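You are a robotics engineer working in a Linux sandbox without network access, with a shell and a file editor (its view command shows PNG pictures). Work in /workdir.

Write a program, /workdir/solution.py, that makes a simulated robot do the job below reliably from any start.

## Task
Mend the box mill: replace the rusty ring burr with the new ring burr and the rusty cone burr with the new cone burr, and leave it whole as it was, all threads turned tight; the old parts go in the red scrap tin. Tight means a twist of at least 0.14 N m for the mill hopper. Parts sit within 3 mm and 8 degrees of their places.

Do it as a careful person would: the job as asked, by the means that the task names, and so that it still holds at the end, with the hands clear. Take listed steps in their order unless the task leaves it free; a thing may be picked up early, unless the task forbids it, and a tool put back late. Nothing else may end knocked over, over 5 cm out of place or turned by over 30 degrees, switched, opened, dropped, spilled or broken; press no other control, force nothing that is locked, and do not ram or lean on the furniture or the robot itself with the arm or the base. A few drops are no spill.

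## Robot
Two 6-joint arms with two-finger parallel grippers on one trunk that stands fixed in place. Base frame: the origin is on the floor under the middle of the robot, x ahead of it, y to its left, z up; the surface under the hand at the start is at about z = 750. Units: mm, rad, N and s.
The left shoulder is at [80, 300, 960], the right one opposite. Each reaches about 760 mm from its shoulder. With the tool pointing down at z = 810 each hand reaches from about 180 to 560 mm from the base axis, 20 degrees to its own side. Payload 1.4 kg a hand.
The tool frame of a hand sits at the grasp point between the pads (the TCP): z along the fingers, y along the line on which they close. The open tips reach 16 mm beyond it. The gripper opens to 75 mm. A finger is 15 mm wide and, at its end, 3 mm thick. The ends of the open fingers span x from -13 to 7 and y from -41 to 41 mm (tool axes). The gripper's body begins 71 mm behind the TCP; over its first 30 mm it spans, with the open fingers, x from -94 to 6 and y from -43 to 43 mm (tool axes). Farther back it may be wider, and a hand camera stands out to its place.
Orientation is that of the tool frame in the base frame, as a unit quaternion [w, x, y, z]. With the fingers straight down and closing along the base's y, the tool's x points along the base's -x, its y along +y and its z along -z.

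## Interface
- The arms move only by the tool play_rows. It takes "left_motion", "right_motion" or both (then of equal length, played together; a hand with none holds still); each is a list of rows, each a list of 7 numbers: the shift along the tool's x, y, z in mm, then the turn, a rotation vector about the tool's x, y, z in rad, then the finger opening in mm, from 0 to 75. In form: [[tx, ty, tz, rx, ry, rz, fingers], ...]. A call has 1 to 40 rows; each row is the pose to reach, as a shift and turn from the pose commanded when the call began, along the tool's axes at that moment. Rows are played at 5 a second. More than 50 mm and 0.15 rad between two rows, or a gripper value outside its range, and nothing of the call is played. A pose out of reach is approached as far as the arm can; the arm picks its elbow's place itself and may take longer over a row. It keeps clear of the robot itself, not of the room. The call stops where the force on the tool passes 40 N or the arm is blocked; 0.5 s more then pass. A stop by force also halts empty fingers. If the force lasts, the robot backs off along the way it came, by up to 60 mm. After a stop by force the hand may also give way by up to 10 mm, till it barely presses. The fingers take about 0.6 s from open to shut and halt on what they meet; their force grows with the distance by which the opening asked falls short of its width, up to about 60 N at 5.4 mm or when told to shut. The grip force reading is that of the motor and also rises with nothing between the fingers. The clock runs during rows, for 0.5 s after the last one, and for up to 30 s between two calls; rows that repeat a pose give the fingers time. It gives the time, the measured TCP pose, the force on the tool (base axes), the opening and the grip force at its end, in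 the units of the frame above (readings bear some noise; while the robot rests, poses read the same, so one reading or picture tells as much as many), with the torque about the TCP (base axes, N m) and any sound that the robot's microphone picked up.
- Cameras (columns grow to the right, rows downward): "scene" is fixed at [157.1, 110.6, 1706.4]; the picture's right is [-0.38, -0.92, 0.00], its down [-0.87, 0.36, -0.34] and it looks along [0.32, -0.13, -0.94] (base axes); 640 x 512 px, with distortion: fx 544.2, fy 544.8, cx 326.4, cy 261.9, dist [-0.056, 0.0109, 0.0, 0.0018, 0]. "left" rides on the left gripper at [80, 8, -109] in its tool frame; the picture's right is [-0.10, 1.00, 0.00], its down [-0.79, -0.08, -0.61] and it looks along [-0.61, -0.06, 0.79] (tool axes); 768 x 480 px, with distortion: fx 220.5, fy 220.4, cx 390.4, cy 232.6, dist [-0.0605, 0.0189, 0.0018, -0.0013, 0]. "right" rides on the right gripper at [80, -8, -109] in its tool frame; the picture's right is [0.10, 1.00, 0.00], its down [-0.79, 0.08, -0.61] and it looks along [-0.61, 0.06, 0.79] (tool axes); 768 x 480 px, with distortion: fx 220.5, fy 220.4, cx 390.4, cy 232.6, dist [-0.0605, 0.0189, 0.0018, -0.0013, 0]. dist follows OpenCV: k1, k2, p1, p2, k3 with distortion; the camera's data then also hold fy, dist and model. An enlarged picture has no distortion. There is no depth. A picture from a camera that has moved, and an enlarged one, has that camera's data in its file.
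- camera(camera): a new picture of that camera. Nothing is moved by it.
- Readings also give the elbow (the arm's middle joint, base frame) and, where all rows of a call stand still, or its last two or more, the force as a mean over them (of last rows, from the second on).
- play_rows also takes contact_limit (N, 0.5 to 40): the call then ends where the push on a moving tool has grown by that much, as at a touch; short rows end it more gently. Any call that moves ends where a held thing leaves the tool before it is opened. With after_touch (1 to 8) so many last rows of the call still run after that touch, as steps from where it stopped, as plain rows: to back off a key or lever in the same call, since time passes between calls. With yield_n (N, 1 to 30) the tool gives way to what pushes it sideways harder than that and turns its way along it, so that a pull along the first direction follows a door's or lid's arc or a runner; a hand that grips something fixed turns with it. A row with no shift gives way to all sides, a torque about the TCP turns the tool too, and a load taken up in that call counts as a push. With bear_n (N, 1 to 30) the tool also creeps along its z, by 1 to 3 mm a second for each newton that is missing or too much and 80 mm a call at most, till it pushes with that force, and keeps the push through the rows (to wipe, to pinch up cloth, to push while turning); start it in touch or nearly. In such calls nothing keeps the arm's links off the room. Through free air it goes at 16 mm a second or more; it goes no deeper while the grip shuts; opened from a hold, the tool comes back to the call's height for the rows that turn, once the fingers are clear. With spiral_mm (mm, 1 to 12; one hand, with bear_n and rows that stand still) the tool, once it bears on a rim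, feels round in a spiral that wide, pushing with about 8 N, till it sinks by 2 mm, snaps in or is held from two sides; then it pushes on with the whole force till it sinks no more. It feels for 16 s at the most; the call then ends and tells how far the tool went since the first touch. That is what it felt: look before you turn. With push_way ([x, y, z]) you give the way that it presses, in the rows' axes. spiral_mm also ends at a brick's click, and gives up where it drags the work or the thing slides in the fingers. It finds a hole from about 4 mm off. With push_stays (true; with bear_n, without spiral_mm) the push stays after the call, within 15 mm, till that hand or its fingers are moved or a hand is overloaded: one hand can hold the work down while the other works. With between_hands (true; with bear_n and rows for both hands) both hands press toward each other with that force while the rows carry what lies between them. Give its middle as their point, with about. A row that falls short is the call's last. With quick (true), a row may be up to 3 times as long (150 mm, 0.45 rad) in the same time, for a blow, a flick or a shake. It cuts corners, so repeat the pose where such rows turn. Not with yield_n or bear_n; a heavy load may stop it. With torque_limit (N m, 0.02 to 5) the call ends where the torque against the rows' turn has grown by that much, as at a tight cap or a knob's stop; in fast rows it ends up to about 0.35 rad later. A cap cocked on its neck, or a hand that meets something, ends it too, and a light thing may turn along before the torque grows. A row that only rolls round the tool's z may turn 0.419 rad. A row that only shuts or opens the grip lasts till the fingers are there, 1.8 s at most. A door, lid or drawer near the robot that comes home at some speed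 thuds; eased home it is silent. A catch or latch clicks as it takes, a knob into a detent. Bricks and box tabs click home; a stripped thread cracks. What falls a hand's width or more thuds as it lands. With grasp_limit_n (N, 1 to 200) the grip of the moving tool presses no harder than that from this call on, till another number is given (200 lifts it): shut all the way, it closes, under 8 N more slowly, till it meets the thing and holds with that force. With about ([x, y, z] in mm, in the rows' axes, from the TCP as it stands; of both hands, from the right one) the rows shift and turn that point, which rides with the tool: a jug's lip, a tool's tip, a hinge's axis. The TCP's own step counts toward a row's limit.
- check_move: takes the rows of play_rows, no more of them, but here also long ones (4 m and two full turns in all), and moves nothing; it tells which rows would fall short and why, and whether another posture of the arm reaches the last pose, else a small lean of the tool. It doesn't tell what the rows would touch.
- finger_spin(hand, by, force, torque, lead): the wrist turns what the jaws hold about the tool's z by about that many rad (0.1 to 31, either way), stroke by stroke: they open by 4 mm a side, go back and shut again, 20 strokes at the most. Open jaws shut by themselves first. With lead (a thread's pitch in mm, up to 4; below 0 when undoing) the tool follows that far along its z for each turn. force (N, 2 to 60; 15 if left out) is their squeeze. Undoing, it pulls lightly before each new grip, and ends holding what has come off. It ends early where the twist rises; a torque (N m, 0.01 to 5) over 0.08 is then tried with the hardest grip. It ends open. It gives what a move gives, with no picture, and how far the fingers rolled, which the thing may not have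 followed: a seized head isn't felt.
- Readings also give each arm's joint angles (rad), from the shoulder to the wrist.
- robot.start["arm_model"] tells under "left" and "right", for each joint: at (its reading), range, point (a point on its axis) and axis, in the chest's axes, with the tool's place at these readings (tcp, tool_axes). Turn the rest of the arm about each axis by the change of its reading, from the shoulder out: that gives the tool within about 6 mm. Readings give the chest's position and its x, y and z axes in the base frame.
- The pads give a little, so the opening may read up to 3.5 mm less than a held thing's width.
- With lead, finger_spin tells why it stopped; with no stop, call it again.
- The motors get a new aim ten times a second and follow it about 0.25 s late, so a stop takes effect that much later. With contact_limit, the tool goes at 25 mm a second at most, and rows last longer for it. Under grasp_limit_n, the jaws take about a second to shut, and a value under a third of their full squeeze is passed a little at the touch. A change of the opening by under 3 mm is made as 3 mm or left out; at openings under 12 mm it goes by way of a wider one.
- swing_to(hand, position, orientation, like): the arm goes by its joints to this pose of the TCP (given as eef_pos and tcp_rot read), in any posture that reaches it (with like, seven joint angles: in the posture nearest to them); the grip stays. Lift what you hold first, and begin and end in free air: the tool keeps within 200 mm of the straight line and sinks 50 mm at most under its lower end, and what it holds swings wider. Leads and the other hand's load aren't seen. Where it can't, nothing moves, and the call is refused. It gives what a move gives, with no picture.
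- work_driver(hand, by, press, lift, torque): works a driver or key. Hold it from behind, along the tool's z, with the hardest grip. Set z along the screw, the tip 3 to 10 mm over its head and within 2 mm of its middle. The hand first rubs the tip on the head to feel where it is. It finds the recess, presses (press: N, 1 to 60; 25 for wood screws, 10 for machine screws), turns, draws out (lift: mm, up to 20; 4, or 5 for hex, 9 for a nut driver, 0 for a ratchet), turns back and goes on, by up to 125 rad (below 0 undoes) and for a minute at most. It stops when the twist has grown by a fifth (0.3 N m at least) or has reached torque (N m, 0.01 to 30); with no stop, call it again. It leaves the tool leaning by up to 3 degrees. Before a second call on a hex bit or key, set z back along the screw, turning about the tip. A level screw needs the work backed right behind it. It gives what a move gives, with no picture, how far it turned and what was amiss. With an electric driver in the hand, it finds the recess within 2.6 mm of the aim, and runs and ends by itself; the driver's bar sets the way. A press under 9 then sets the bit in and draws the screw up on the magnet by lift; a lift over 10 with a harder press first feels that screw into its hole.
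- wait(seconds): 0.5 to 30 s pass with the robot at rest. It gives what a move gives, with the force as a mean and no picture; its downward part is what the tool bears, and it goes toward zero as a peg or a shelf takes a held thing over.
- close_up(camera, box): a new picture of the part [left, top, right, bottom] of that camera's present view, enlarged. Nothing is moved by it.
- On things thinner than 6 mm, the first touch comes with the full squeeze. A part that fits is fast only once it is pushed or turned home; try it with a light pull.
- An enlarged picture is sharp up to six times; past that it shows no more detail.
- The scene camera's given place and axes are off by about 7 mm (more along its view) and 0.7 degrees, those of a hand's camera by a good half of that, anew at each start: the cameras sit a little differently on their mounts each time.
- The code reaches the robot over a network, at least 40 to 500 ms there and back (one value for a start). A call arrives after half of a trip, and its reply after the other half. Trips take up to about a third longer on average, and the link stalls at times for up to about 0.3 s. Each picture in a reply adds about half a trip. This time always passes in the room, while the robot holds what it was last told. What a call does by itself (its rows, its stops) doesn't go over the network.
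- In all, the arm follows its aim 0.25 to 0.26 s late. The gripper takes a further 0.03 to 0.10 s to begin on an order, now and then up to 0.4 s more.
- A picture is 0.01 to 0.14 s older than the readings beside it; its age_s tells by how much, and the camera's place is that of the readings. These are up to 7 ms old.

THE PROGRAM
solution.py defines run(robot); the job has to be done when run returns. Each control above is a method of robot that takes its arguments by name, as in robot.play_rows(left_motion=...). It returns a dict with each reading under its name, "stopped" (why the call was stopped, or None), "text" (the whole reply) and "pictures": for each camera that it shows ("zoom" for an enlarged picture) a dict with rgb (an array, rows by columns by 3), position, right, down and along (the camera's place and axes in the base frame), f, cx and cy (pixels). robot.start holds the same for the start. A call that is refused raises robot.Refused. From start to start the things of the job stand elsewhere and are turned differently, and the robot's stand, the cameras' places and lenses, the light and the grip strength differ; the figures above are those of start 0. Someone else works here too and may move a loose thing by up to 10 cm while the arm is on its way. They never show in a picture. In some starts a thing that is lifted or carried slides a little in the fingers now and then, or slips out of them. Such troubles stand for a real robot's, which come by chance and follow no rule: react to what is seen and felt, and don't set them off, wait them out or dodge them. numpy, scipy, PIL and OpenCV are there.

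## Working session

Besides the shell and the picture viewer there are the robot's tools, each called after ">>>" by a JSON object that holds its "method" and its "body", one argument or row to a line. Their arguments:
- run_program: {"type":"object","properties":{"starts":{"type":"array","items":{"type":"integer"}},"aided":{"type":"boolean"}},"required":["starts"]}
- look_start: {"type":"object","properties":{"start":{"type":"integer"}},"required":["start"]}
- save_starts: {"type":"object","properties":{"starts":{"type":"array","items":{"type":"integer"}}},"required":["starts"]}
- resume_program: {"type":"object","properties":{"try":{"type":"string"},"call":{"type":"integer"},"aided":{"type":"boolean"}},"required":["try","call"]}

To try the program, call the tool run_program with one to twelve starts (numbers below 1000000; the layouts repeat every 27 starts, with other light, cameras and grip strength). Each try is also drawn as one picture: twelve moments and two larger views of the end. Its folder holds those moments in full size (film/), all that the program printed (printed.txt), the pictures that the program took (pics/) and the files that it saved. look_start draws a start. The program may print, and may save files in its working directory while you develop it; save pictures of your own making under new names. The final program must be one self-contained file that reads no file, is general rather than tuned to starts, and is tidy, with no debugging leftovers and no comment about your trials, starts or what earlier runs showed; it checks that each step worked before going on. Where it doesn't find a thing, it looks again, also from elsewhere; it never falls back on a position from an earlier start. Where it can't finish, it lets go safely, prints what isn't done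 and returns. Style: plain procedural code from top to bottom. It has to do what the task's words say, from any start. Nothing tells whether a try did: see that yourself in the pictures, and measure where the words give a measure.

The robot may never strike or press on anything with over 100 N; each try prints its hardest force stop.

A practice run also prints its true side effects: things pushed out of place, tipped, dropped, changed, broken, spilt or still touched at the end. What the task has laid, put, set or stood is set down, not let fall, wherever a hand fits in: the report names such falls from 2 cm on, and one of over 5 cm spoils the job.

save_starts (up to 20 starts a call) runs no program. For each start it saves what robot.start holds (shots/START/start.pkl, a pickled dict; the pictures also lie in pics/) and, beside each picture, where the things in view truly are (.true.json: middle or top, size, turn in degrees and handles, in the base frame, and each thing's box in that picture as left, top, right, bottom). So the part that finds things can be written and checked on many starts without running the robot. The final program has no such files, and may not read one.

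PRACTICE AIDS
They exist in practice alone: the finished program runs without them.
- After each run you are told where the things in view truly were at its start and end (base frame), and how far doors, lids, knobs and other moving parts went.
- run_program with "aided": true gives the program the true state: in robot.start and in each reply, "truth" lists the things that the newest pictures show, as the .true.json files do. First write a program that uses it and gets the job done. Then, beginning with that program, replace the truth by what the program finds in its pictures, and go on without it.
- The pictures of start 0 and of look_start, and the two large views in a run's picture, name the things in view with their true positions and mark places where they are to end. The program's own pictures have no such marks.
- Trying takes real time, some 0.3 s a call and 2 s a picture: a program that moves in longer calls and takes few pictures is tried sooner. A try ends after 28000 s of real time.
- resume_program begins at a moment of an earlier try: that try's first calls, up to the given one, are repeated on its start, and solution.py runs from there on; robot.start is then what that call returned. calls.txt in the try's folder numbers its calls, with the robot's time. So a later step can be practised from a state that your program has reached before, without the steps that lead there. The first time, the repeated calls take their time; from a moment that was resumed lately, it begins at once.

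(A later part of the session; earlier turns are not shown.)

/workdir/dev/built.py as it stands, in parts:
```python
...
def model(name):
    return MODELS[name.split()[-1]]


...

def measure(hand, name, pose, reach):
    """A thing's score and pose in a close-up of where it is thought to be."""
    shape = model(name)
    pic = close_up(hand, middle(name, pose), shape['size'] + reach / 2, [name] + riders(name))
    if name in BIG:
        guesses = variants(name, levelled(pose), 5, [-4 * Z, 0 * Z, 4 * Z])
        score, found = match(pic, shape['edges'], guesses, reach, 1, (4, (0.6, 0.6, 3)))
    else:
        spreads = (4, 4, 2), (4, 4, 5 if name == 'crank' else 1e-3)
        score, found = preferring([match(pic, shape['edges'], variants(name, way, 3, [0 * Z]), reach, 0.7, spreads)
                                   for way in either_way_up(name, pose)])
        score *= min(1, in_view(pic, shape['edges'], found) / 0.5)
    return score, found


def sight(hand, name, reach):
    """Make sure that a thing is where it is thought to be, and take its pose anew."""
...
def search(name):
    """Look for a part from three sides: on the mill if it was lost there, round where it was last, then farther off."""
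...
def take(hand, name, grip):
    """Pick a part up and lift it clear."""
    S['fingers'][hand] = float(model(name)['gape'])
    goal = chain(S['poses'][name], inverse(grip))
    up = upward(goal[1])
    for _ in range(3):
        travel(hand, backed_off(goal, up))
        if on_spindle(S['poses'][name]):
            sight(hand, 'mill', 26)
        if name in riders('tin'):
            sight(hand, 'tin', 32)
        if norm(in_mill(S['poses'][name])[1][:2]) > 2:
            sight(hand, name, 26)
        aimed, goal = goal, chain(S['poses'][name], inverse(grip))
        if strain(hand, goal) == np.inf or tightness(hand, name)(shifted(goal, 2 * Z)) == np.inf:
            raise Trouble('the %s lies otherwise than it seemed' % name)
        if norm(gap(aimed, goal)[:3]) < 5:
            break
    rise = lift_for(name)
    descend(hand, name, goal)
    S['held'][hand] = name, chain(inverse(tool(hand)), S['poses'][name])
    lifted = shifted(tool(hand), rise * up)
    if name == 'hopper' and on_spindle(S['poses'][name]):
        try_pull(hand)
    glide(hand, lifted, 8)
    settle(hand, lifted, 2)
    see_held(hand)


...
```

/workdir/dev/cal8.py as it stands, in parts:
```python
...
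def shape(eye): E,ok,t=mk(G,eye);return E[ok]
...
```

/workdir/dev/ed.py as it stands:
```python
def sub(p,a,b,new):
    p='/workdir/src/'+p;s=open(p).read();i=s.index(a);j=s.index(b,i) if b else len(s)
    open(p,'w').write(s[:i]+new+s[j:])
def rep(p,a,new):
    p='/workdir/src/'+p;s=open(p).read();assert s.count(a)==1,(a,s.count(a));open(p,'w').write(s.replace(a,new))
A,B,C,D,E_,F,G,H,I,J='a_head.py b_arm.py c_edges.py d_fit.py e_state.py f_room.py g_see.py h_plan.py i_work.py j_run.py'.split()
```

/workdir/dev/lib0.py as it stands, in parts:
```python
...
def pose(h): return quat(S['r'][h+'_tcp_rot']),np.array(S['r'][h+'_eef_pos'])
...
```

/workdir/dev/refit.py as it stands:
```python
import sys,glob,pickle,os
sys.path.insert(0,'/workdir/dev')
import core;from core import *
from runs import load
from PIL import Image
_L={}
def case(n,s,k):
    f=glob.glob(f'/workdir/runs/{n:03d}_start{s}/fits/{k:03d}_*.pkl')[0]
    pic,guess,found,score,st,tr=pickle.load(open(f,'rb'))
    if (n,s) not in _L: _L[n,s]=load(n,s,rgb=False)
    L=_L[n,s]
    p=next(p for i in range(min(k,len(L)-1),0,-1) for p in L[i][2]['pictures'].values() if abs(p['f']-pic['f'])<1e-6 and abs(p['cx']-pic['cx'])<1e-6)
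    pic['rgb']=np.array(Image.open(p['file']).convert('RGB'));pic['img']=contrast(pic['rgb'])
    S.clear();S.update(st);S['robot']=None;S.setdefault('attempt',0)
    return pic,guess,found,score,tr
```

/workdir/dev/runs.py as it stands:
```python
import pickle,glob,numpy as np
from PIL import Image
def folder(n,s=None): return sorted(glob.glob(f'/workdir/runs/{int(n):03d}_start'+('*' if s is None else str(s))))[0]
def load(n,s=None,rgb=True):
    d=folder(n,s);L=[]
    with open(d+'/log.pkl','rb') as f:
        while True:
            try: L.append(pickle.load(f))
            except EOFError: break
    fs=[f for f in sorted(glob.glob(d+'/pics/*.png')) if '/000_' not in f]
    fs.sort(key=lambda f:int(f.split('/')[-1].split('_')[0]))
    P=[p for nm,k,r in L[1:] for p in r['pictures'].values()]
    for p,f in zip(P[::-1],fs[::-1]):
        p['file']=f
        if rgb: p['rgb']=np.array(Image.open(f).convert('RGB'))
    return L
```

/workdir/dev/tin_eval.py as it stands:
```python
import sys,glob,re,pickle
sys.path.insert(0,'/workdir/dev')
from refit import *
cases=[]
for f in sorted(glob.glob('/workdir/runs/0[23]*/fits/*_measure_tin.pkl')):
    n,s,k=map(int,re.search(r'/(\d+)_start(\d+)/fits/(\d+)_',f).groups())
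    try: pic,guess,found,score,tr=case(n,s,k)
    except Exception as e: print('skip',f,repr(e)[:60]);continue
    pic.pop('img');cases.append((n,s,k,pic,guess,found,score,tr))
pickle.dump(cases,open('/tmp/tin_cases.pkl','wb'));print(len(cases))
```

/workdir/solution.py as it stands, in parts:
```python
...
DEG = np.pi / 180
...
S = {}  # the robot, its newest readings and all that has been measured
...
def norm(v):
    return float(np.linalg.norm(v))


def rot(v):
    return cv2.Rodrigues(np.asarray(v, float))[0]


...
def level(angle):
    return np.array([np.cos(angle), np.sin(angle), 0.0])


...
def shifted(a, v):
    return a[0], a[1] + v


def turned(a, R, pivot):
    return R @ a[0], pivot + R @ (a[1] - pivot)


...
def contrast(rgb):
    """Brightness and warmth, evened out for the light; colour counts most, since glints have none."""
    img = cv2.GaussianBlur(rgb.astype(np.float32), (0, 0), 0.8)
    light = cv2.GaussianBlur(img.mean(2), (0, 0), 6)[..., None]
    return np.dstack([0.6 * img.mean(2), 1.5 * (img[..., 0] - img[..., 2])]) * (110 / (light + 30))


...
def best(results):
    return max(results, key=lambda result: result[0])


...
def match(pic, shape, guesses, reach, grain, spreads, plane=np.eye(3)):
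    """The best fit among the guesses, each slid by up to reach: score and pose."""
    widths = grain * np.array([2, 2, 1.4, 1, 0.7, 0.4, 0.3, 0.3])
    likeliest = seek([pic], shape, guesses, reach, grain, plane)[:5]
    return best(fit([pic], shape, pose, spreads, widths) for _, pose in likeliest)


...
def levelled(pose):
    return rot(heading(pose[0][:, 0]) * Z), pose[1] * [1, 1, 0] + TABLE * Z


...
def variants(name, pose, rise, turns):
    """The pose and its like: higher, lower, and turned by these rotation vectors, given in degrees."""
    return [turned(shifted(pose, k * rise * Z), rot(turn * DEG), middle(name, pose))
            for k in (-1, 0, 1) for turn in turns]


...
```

```bash
cd /workdir; cmp solution.py dev/solution_037.py; sed -i 's/runs\/0\[23\]\*/runs\/0[23]*/' dev/tin_eval.py; python3 dev/tin_eval.py; cat > dev/tin_eval3.py <<'EOF'
import sys,glob,re,pickle,time
sys.path.insert(0,'/workdir/dev')
import core;from core import *
cases=pickle.load(open('/tmp/tin_cases.pkl','rb'))
SP=(4,(0.6,0.6,3));E=tin_edges
def V(guess): return variants('tin',levelled(guess),5,[-4*Z,0*Z,4*Z])
def cur(pic,guess): return match(pic,E,V(guess),32,1,SP)
def grid(pic,guess,grain=1):
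    st=(-21,0,21)
    return match(pic,E,[shifted(g,np.array([x,y,0])) for g in V(guess) for x in st for y in st],12,grain,SP)
def two(pic,guess):
    a=match(pic,E,V(guess),32,3,SP)[1]
    return best([match(pic,E,V(a),12,1,SP),cur(pic,guess)])
def again(pic,guess):
    a=cur(pic,guess)
    return best([a,match(pic,E,V(a[1]),32,1,SP)])
S['poses']={};rng=np.random.default_rng(int(sys.argv[1]))
F=(cur,grid,two,again);R=[];T=np.zeros(len(F))
for n,s,k,pic,guess,found,score,tr in cases:
    pic['img']=contrast(pic['rgb'])
    ref=best([cur(pic,guess),grid(pic,guess)])
    if ref[0]<0.84: print('weak',n,s,k,ref[0],cur(pic,guess)[0]);continue
    for j in range(2):
        g=shifted(turned(ref[1],rot(rng.uniform(-5,5)*DEG*Z),ref[1][1]),rng.uniform(10,36)*level(rng.uniform(0,7)))
        row=[]
        for i,f in enumerate(F):
            t=time.time();sc,p=f(pic,g);T[i]+=time.time()-t
            row.append((sc,norm((p[1]-ref[1][1])[:2])))
        R.append(row)
R=np.array(R)
for i,f in enumerate(F):
    ok=R[:,i,0]>=0.68;good=R[:,i,1]<5
    print(f.__name__,'n',len(R),'good',(ok&good).sum(),'rejected',(~ok).sum(),'false',(ok&~good).sum(),np.round(R[ok&~good,i],2).tolist(),'t %.2f'%(T[i]/len(R)))
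EOF
time python3 dev/tin_eval3.py 0
```

```text
68
weak 29 91 201 0.7853018831108128 0.7640831659190129
weak 38 149 239 0.563843490209927 0.4296572905541358
cur n 132 good 69 rejected 30 false 33 [[0.75, 6.69], [0.72, 23.37], [0.82, 6.65], [0.88, 19.1], [0.87, 21.47], [0.87, 19.85], [0.81, 8.25], [0.83, 32.28], [0.89, 5.34], [0.83, 16.36], [0.81, 16.98], [0.74, 15.05], [0.81, 10.61], [0.71, 19.1], [0.71, 22.42], [0.81, 21.72], [0.79, 23.58], [0.85, 23.25], [0.81, 13.83], [0.88, 8.43], [0.8, 11.94], [0.7, 27.45], [0.75, 16.88], [0.78, 15.44], [0.76, 28.46], [0.76, 15.44], [0.8, 5.6], [0.77, 20.77], [0.73, 21.85], [0.86, 13.07], [0.83, 8.42], [0.84, 9.25], [0.8, 8.68]] t 0.18
grid n 132 good 112 rejected 2 false 18 [[0.79, 13.48], [0.75, 13.57], [0.7, 9.16], [0.79, 20.34], [0.93, 10.29], [0.97, 26.14], [0.86, 15.31], [0.79, 7.82], [0.81, 10.61], [0.78, 9.6], [0.69, 7.59], [0.88, 6.82], [0.86, 16.21], [0.86, 16.22], [0.82, 22.63], [0.82, 22.62], [0.81, 6.65], [0.81, 10.51]] t 0.28
two n 132 good 106 rejected 4 false 22 [[0.78, 21.11], [0.88, 19.1], [0.68, 35.59], [0.75, 19.24], [0.87, 21.47], [0.87, 19.49], [0.93, 10.25], [0.86, 23.56], [0.85, 15.31], [0.85, 15.31], [0.85, 23.25], [0.7, 22.48], [0.81, 13.83], [0.88, 8.43], [0.7, 27.45], [0.7, 27.67], [0.84, 16.61], [0.84, 16.61], [0.81, 20.73], [0.76, 15.44], [0.8, 16.59], [0.86, 13.07]] t 0.47
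again n 132 good 92 rejected 11 false 29 [[0.77, 21.36], [0.88, 19.1], [0.75, 19.39], [0.87, 21.47], [0.87, 19.85], [0.83, 23.82], [0.86, 23.6], [0.91, 9.3], [0.7, 37.2], [0.86, 15.31], [0.87, 15.31], [0.81, 10.61], [0.74, 22.44], [0.73, 22.32], [0.82, 21.84], [0.79, 23.58], [0.85, 23.25], [0.81, 13.83], [0.8, 11.85], [0.7, 27.45], [0.84, 16.61], [0.84, 16.61], [0.81, 21.35], [0.76, 15.44], [0.77, 20.77], [0.76, 25.02], [0.86, 13.07], [0.83, 8.42], [0.85, 9.01]] t 0.35
real	3m24.456s
user	3m24.557s
sys	0m0.446s
```

```bash
cd /workdir; cat > dev/tin_eval4.py <<'EOF'
import sys,glob,re,pickle,time
sys.path.insert(0,'/workdir/dev')
import core;from core import *
cases=pickle.load(open('/tmp/tin_cases.pkl','rb'))
SP=(4,(0.6,0.6,3));E=tin_edges
def V(guess): return variants('tin',levelled(guess),5,[-4*Z,0*Z,4*Z])
def cur(pic,guess): return match(pic,E,V(guess),32,1,SP)
def G(guess,st): return [shifted(g,np.array([x,y,0])) for g in V(guess) for x in st for y in st]
def grid(pic,guess,grain=1): return match(pic,E,G(guess,(-21,0,21)),12,grain,SP)
def grid2(pic,guess): return grid(pic,guess,2)
def grid2f(pic,guess): return match(pic,E,V(grid(pic,guess,2)[1]),6,1,SP)
def fine(pic,guess): return match(pic,E,G(guess,(-30,-18,-6,6,18,30)),7,1,SP)
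def fine2f(pic,guess): return match(pic,E,V(match(pic,E,G(guess,(-30,-18,-6,6,18,30)),7,2,SP)[1]),6,1,SP)
def each(pic,guess): return best(match(pic,E,V(shifted(guess,np.array([x,y,0]))),12,1,SP) for x in(-21,0,21) for y in (-21,0,21))
if __name__=='__main__':
  S['poses']={};rng=np.random.default_rng(int(sys.argv[1]))
  F=[globals()[k] for k in sys.argv[2:]];R=[];T=np.zeros(len(F))
  for n,s,k,pic,guess,found,score,tr in cases:
    pic['img']=contrast(pic['rgb'])
    ref=best([cur(pic,guess),each(pic,guess)])
    if ref[0]<0.84: print('weak',n,s,k,ref[0],cur(pic,guess)[0]);continue
    for j in range(2):
        g=shifted(turned(ref[1],rot(rng.uniform(-5,5)*DEG*Z),ref[1][1]),rng.uniform(10,36)*level(rng.uniform(0,7)))
        row=[]
        for i,f in enumerate(F):
            t=time.time();sc,p=f(pic,g);T[i]+=time.time()-t
            row.append((sc,norm((p[1]-ref[1][1])[:2]),n,s,k,ref[0]))
        R.append(row)
  R=np.array(R)
  for i,f in enumerate(F):
    ok=R[:,i,0]>=0.68;good=R[:,i,1]<5
    print(f.__name__,'n',len(R),'good',(ok&good).sum(),'rejected',(~ok).sum(),'false',(ok&~good).sum(),np.round(R[ok&~good,i],2).tolist(),'t %.2f'%(T[i]/len(R)))
EOF
(OMP_NUM_THREADS=1 python3 dev/tin_eval4.py 0 grid2 grid2f fine > /tmp/a.txt &  OMP_NUM_THREADS=1 python3 dev/tin_eval4.py 0 fine2f each > /tmp/b.txt; wait); cat /tmp/a.txt /tmp/b.txt
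```

```text
weak 29 91 201 0.7853018831108128 0.7640831659190129
weak 38 149 239 0.563843490209927 0.4296572905541358
grid2 n 132 good 123 rejected 0 false 9 [[0.78, 11.61, 26.0, 49.0, 197.0, 0.96], [0.88, 6.26, 28.0, 66.0, 290.0, 0.95], [0.8, 9.87, 28.0, 68.0, 289.0, 0.96], [0.97, 26.15, 28.0, 68.0, 289.0, 0.96], [0.82, 10.63, 28.0, 71.0, 265.0, 0.95], [0.76, 11.13, 29.0, 96.0, 202.0, 0.97], [0.78, 17.22, 30.0, 111.0, 613.0, 0.94], [0.85, 16.63, 30.0, 117.0, 249.0, 0.88], [0.84, 16.63, 30.0, 117.0, 249.0, 0.88]] t 0.25
grid2f n 132 good 125 rejected 0 false 7 [[0.7, 9.16, 26.0, 49.0, 197.0, 0.96], [0.97, 26.12, 28.0, 68.0, 289.0, 0.96], [0.81, 10.61, 28.0, 71.0, 265.0, 0.95], [0.78, 12.71, 29.0, 96.0, 202.0, 0.97], [0.77, 17.26, 30.0, 111.0, 613.0, 0.94], [0.84, 16.63, 30.0, 117.0, 249.0, 0.88], [0.84, 16.63, 30.0, 117.0, 249.0, 0.88]] t 0.42
fine n 132 good 125 rejected 0 false 7 [[0.69, 11.63, 24.0, 0.0, 220.0, 0.96], [0.97, 26.13, 28.0, 68.0, 289.0, 0.96], [0.84, 15.07, 29.0, 106.0, 162.0, 0.94], [0.84, 13.13, 29.0, 91.0, 196.0, 0.96], [0.84, 16.63, 30.0, 117.0, 249.0, 0.88], [0.69, 13.17, 30.0, 117.0, 249.0, 0.88], [0.85, 11.32, 30.0, 127.0, 316.0, 0.91]] t 0.68
weak 29 91 201 0.7853018831108128 0.7640831659190129
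weak 38 149 239 0.563843490209927 0.4296572905541358
fine2f n 132 good 126 rejected 0 false 6 [[0.79, 13.48, 24.0, 0.0, 220.0, 0.96], [0.86, 7.73, 29.0, 83.0, 195.0, 0.91], [0.81, 11.55, 29.0, 91.0, 196.0, 0.96], [0.83, 15.57, 29.0, 96.0, 184.0, 0.98], [0.84, 16.63, 30.0, 117.0, 249.0, 0.88], [0.84, 16.63, 30.0, 117.0, 249.0, 0.88]] t 0.84
each n 132 good 126 rejected 0 false 6 [[0.79, 13.48, 24.0, 0.0, 220.0, 0.96], [0.88, 14.88, 26.0, 49.0, 197.0, 0.96], [0.8, 17.8, 26.0, 50.0, 175.0, 0.97], [0.93, 10.05, 26.0, 50.0, 193.0, 0.94], [0.88, 7.63, 30.0, 122.0, 237.0, 0.95], [0.82, 9.77, 38.0, 149.0, 261.0, 0.93]] t 1.76
```

```bash
cd /workdir; cat >> dev/tin_eval4.py <<'EOF'
EOF
python3 - <<'EOF'
s=open('/workdir/dev/tin_eval4.py').read()
s=s.replace("if __name__=='__main__':","""def red(pic):
    img=cv2.GaussianBlur(pic['rgb'].astype(np.float32),(0,0),1.2)+6
    r,g,b=np.moveaxis(img,2,0)/img.sum(2)
    x=300*(r-g-1.5*(g-b)).clip(0,0.2)
    return dict(pic,img=np.dstack([x,x]))
def rcur(pic,guess): return match(pic,E,V(match(red(pic),E,V(guess),32,2,SP)[1]),4,1,SP)
def rgrid(pic,guess): return match(pic,E,V(grid(red(pic),guess,2)[1]),4,1,SP)
def ronly(pic,guess): return grid(red(pic),guess,2)
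if __name__=='__main__':""")
open('/workdir/dev/tin_eval4.py','w').write(s)
EOF
(OMP_NUM_THREADS=1 python3 dev/tin_eval4.py 0 rcur ronly > /tmp/a.txt &  OMP_NUM_THREADS=1 python3 dev/tin_eval4.py 0 rgrid > /tmp/b.txt; wait); cat /tmp/a.txt /tmp/b.txt
```

```text
weak 29 91 201 0.7853018831108128 0.7640831659190129
weak 38 149 239 0.563843490209927 0.4296572905541358
rcur n 132 good 105 rejected 6 false 21 [[0.78, 21.88, 24.0, 0.0, 220.0, 0.96], [0.77, 27.81, 24.0, 6.0, 217.0, 0.98], [0.72, 9.24, 25.0, 13.0, 115.0, 0.93], [0.75, 19.32, 25.0, 2.0, 99.0, 0.96], [0.86, 19.82, 26.0, 45.0, 186.0, 0.92], [0.81, 17.68, 26.0, 50.0, 175.0, 0.97], [0.82, 24.24, 26.0, 50.0, 193.0, 0.94], [0.85, 8.47, 28.0, 66.0, 290.0, 0.95], [0.85, 15.3, 28.0, 70.0, 249.0, 0.94], [0.73, 22.23, 29.0, 104.0, 187.0, 0.98], [0.86, 7.73, 29.0, 83.0, 195.0, 0.91], [0.86, 7.73, 29.0, 83.0, 195.0, 0.91], [0.87, 6.84, 29.0, 89.0, 175.0, 0.99], [0.88, 8.29, 29.0, 94.0, 221.0, 0.91], [0.88, 8.29, 29.0, 94.0, 221.0, 0.91], [0.8, 11.94, 29.0, 96.0, 184.0, 0.98], [0.77, 17.26, 30.0, 111.0, 613.0, 0.94], [0.78, 15.71, 30.0, 117.0, 249.0, 0.88], [0.84, 16.63, 30.0, 117.0, 249.0, 0.88], [0.82, 21.21, 30.0, 119.0, 294.0, 0.9], [0.86, 13.11, 38.0, 149.0, 261.0, 0.93]] t 0.29
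ronly n 132 good 115 rejected 9 false 8 [[0.71, 8.18, 29.0, 83.0, 195.0, 0.91], [0.7, 8.17, 29.0, 83.0, 195.0, 0.91], [0.89, 6.58, 29.0, 94.0, 221.0, 0.91], [0.91, 6.6, 29.0, 94.0, 221.0, 0.91], [0.77, 12.94, 29.0, 96.0, 202.0, 0.97], [0.73, 16.8, 30.0, 117.0, 249.0, 0.88], [0.73, 16.8, 30.0, 117.0, 249.0, 0.88], [0.76, 6.76, 38.0, 149.0, 261.0, 0.93]] t 0.23
weak 29 91 201 0.7853018831108128 0.7640831659190129
weak 38 149 239 0.563843490209927 0.4296572905541358
rgrid n 132 good 123 rejected 0 false 9 [[0.86, 7.73, 29.0, 83.0, 195.0, 0.91], [0.86, 7.73, 29.0, 83.0, 195.0, 0.91], [0.88, 8.28, 29.0, 94.0, 221.0, 0.91], [0.88, 8.28, 29.0, 94.0, 221.0, 0.91], [0.78, 12.7, 29.0, 96.0, 202.0, 0.97], [0.84, 16.63, 30.0, 117.0, 249.0, 0.88], [0.85, 16.64, 30.0, 117.0, 249.0, 0.88], [0.81, 11.6, 38.0, 149.0, 261.0, 0.93], [0.81, 13.65, 38.0, 150.0, 308.0, 0.98]] t 0.41
```

```bash
cd /workdir; python3 - <<'EOF'
import sys; sys.path.insert(0,'/workdir/dev')
from ed import *
rep(G,'''def measure(hand, name, pose, reach):
''','''def match_big(pic, name, pose, reach):
    """A big thing's score and pose.  Seen from near, its outline changes as it shifts, so a wide search
    also sets out from places round about."""
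    def from_places(places, slide, grain):
        guesses = [guess for place in places for guess in variants(name, levelled(place), 5, [-4 * Z, 0 * Z, 4 * Z])]
        return match(pic, model(name)['edges'], guesses, slide, grain, (4, (0.6, 0.6, 3)))

    results = [from_places([pose], reach, 1)]
    if reach > 10:
        places = [shifted(pose, 2 / 3 * reach * (x * X + y * Y)) for x in (-1, 0, 1) for y in (-1, 0, 1)]
        results.append(from_places([from_places(places, 0.4 * reach, 2)[1]], 6, 1))
    return best(results)


def measure(hand, name, pose, reach):
''')
rep(G,'''        guesses = variants(name, levelled(pose), 5, [-4 * Z, 0 * Z, 4 * Z])
        score, found = match(pic, shape['edges'], guesses, reach, 1, (4, (0.6, 0.6, 3)))
''','''        score, found = match_big(pic, name, pose, reach)
''')
s=open('/workdir/src/'+I).read();print(s.count("sight(hand, 'tin', 32)"));open('/workdir/src/'+I,'w').write(s.replace("sight(hand, 'tin', 32)","sight(hand, 'tin', 38)"))
EOF
cat > dev/tin_eval5.py <<'EOF'
import sys,glob,re,pickle,time
sys.path.insert(0,'/workdir/dev')
from refit import *
name=sys.argv[1];reach={'tin':38,'mill':20}[name];rng=np.random.default_rng(1)
fs=sorted(glob.glob(f'/workdir/runs/0[23]*/fits/*_measure_{name}.pkl'))
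fs=[f for f in fs if int(re.search(r'/(\d+)_start',f).group(1)) in (24,25,26,28,29,30,38)]
if name=='mill': fs=fs[::len(fs)//70]
R=[]
for f in fs:
    n,s,k=map(int,re.search(r'/(\d+)_start(\d+)/fits/(\d+)_',f).groups())
    pic,guess,found,score,tr=case(n,s,k)
    old=lambda g:match(pic,model(name)['edges'],variants(name,levelled(g),5,[-4*Z,0*Z,4*Z]),min(reach,32),1,(4,(0.6,0.6,3)))
    a=old(guess);b=match_big(pic,name,guess,reach);d=norm(a[1][1]-b[1][1])
    if d>1: print(n,s,k,'old %.2f new %.2f apart %.1f'%(a[0],b[0],d),np.round(a[1][1]-guess[1],1),np.round(b[1][1]-guess[1],1),flush=True)
    if b[0]>model(name)['sure']+0.1:
        g=shifted(turned(b[1],rot(rng.uniform(-5,5)*DEG*Z),b[1][1]),rng.uniform(8,reach)*level(rng.uniform(0,7)))
        R.append([(r[0],norm((r[1][1]-b[1][1])[:2])) for r in (old(g),match_big(pic,name,g,reach))])
R=np.array(R)
for i,t in enumerate(('old','new')):
    ok=R[:,i,0]>=model(name)['sure'];good=R[:,i,1]<(5 if name=='tin' else 2.5)
    print(name,t,'n',len(R),'good',(ok&good).sum(),'rejected',(~ok).sum(),'false',(ok&~good).sum(),np.round(R[ok&~good,i],2).tolist())
EOF
(OMP_NUM_THREADS=1 python3 dev/tin_eval5.py tin > /tmp/a.txt 2>&1 &  OMP_NUM_THREADS=1 python3 dev/tin_eval5.py mill > /tmp/b.txt 2>&1; wait); cat /tmp/a.txt /tmp/b.txt
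```

```text
2
28 68 289 old 0.68 new 0.96 apart 33.2 [-12.3  -4.4  -0.8] [ 12.2 -26.6   1.9]
29 86 206 old 0.90 new 0.91 apart 2.9 [ 3.1  0.4 -3.4] [ 2.  -0.3 -0.8]
29 91 201 old 0.76 new 0.79 apart 1.0 [-8.3 -3.3  4.4] [-9.3 -3.2  4.5]
30 111 613 old 0.75 new 0.94 apart 25.5 [15.4 28.9 -8.4] [28.6  8.5 -0.6]
38 149 233 old 0.49 new 0.98 apart 34.6 [-9.  -3.3  0.6] [ 17.8 -25.2   0.7]
38 149 239 old 0.43 new 0.54 apart 10.7 [34.6  4.4  0.8] [29.8 -2.2  7.8]
tin old n 67 good 36 rejected 16 false 15 [[0.69, 21.51], [0.85, 23.95], [0.88, 18.8], [0.69, 6.09], [0.87, 19.68], [0.81, 17.74], [0.71, 30.08], [0.8, 21.34], [0.74, 25.78], [0.78, 7.88], [0.75, 15.57], [0.84, 13.2], [0.74, 8.03], [0.69, 9.82], [0.75, 23.81]]
tin new n 67 good 64 rejected 0 false 3 [[0.78, 7.88], [0.79, 11.55], [0.81, 33.53]]
mill old n 72 good 71 rejected 0 false 1 [[0.6, 14.7]]
mill new n 72 good 72 rejected 0 false 0 []
```

```bash
cd /workdir; for s in 149 150; do f=runs/038_start$s/out.txt; [ -f $f ] || f=runs/038_start$s/printed.txt; echo == $s; grep -E -B3 -A1 "Trouble" $f | grep -v " spot " | cut -c1-220; done
```

```text
== 149
[231] PLAN rusty cone left -> tin 0.72 slant 20 | from [508. 195. 954.] tilt 20 q [ 1.14  1.07  1.58 -0.1 ] | to [514.  36. 796.] tilt 20 q [ 1.06  0.74  1.6  -0.07] lean 0
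[231] travel left [514.13  36.2  835.56] rise 0 margin 30 rows 10
[233]   measure tin 0.49 moved [-9.  -3.3  0.6 -0.2 -0.2 -1.9] at [536.1   9.9 750.6]
Trouble: the tin is not where it was
--
[237] PLAN rusty cone left -> tin 0.68 slant 20 | from [514.  35. 878.] tilt 20 q [ 0.84  1.02  1.61 -0.07] | to [522.  19. 796.] tilt 20 q [ 0.9   0.82  1.61 -0.05] lean 0
[237] travel left [522.15  18.59 835.56] rise 0 margin 30 rows 5
[239]   measure tin 0.43 moved [34.6  4.4  0.8 -0.3  0.  -0.1] at [576.8   7.2 750.8]
Trouble: the tin is not where it was
== 150
[45] travel right [ 314.5  -439.03 1000.  ] rise 0 margin 30 rows 20
[46] travel left [572.27 112.83 907.24] rise 0 margin 30 rows 18
[48]   rough tin 0.61 moved [-49.7   4.5  15.6   6.8   9.9   0. ] at [589.5  92.9 765.6]
Trouble: the tin is not where it was
--
[277]   measure mill 0.88 moved [ 0.5  1.4 -0.4 -0.1  0.1  0.2] at [438.2 195.2 750.1]
[282]     shut rusty cone in mill [-0.2 -0.1 85. ] lean 0.0 | mill [443.0, 193.0, 826.0] y-92.0 | true [444.0, 194.0, 852.0] y-92.0 t0 F [0.0, 0.3, 0.1] w 14.0
   [283] play_rows> stopped in row 9 (left hand): the held thing left the tool; the commanded pose is now the measured one
Trouble: the rusty cone slipped from the fingers
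[285] travel left [409.01 208.15 976.96] rise 0 margin 30 rows 5
```

```bash
cd /workdir; python3 dev/build.py go; cp -r src src_039; cp solution.py dev/solution_039.py; python3 -c "import ast;ast.parse(open('solution.py').read())"; diff dev/solution_037.py solution.py
```

```text
1792 lines; longest 120 ; >130: 0
930a931,944
> def match_big(pic, name, pose, reach):
>     """A big thing's score and pose.  Seen from near, its outline changes as it shifts, so a wide search
>     also sets out from places round about."""
>     def from_places(places, slide, grain):
>         guesses = [guess for place in places for guess in variants(name, levelled(place), 5, [-4 * Z, 0 * Z, 4 * Z])]
>         return match(pic, model(name)['edges'], guesses, slide, grain, (4, (0.6, 0.6, 3)))
> 
>     results = [from_places([pose], reach, 1)]
>     if reach > 10:
>         places = [shifted(pose, 2 / 3 * reach * (x * X + y * Y)) for x in (-1, 0, 1) for y in (-1, 0, 1)]
>         results.append(from_places([from_places(places, 0.4 * reach, 2)[1]], 6, 1))
>     return best(results)
> 
> 
936,937c950
<         guesses = variants(name, levelled(pose), 5, [-4 * Z, 0 * Z, 4 * Z])
<         score, found = match(pic, shape['edges'], guesses, reach, 1, (4, (0.6, 0.6, 3)))
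---
>         score, found = match_big(pic, name, pose, reach)
1433c1446
<             sight(hand, 'tin', 32)
---
>             sight(hand, 'tin', 38)
1457c1470
<         sight(hand, 'tin', 32)
---
>         sight(hand, 'tin', 38)
```

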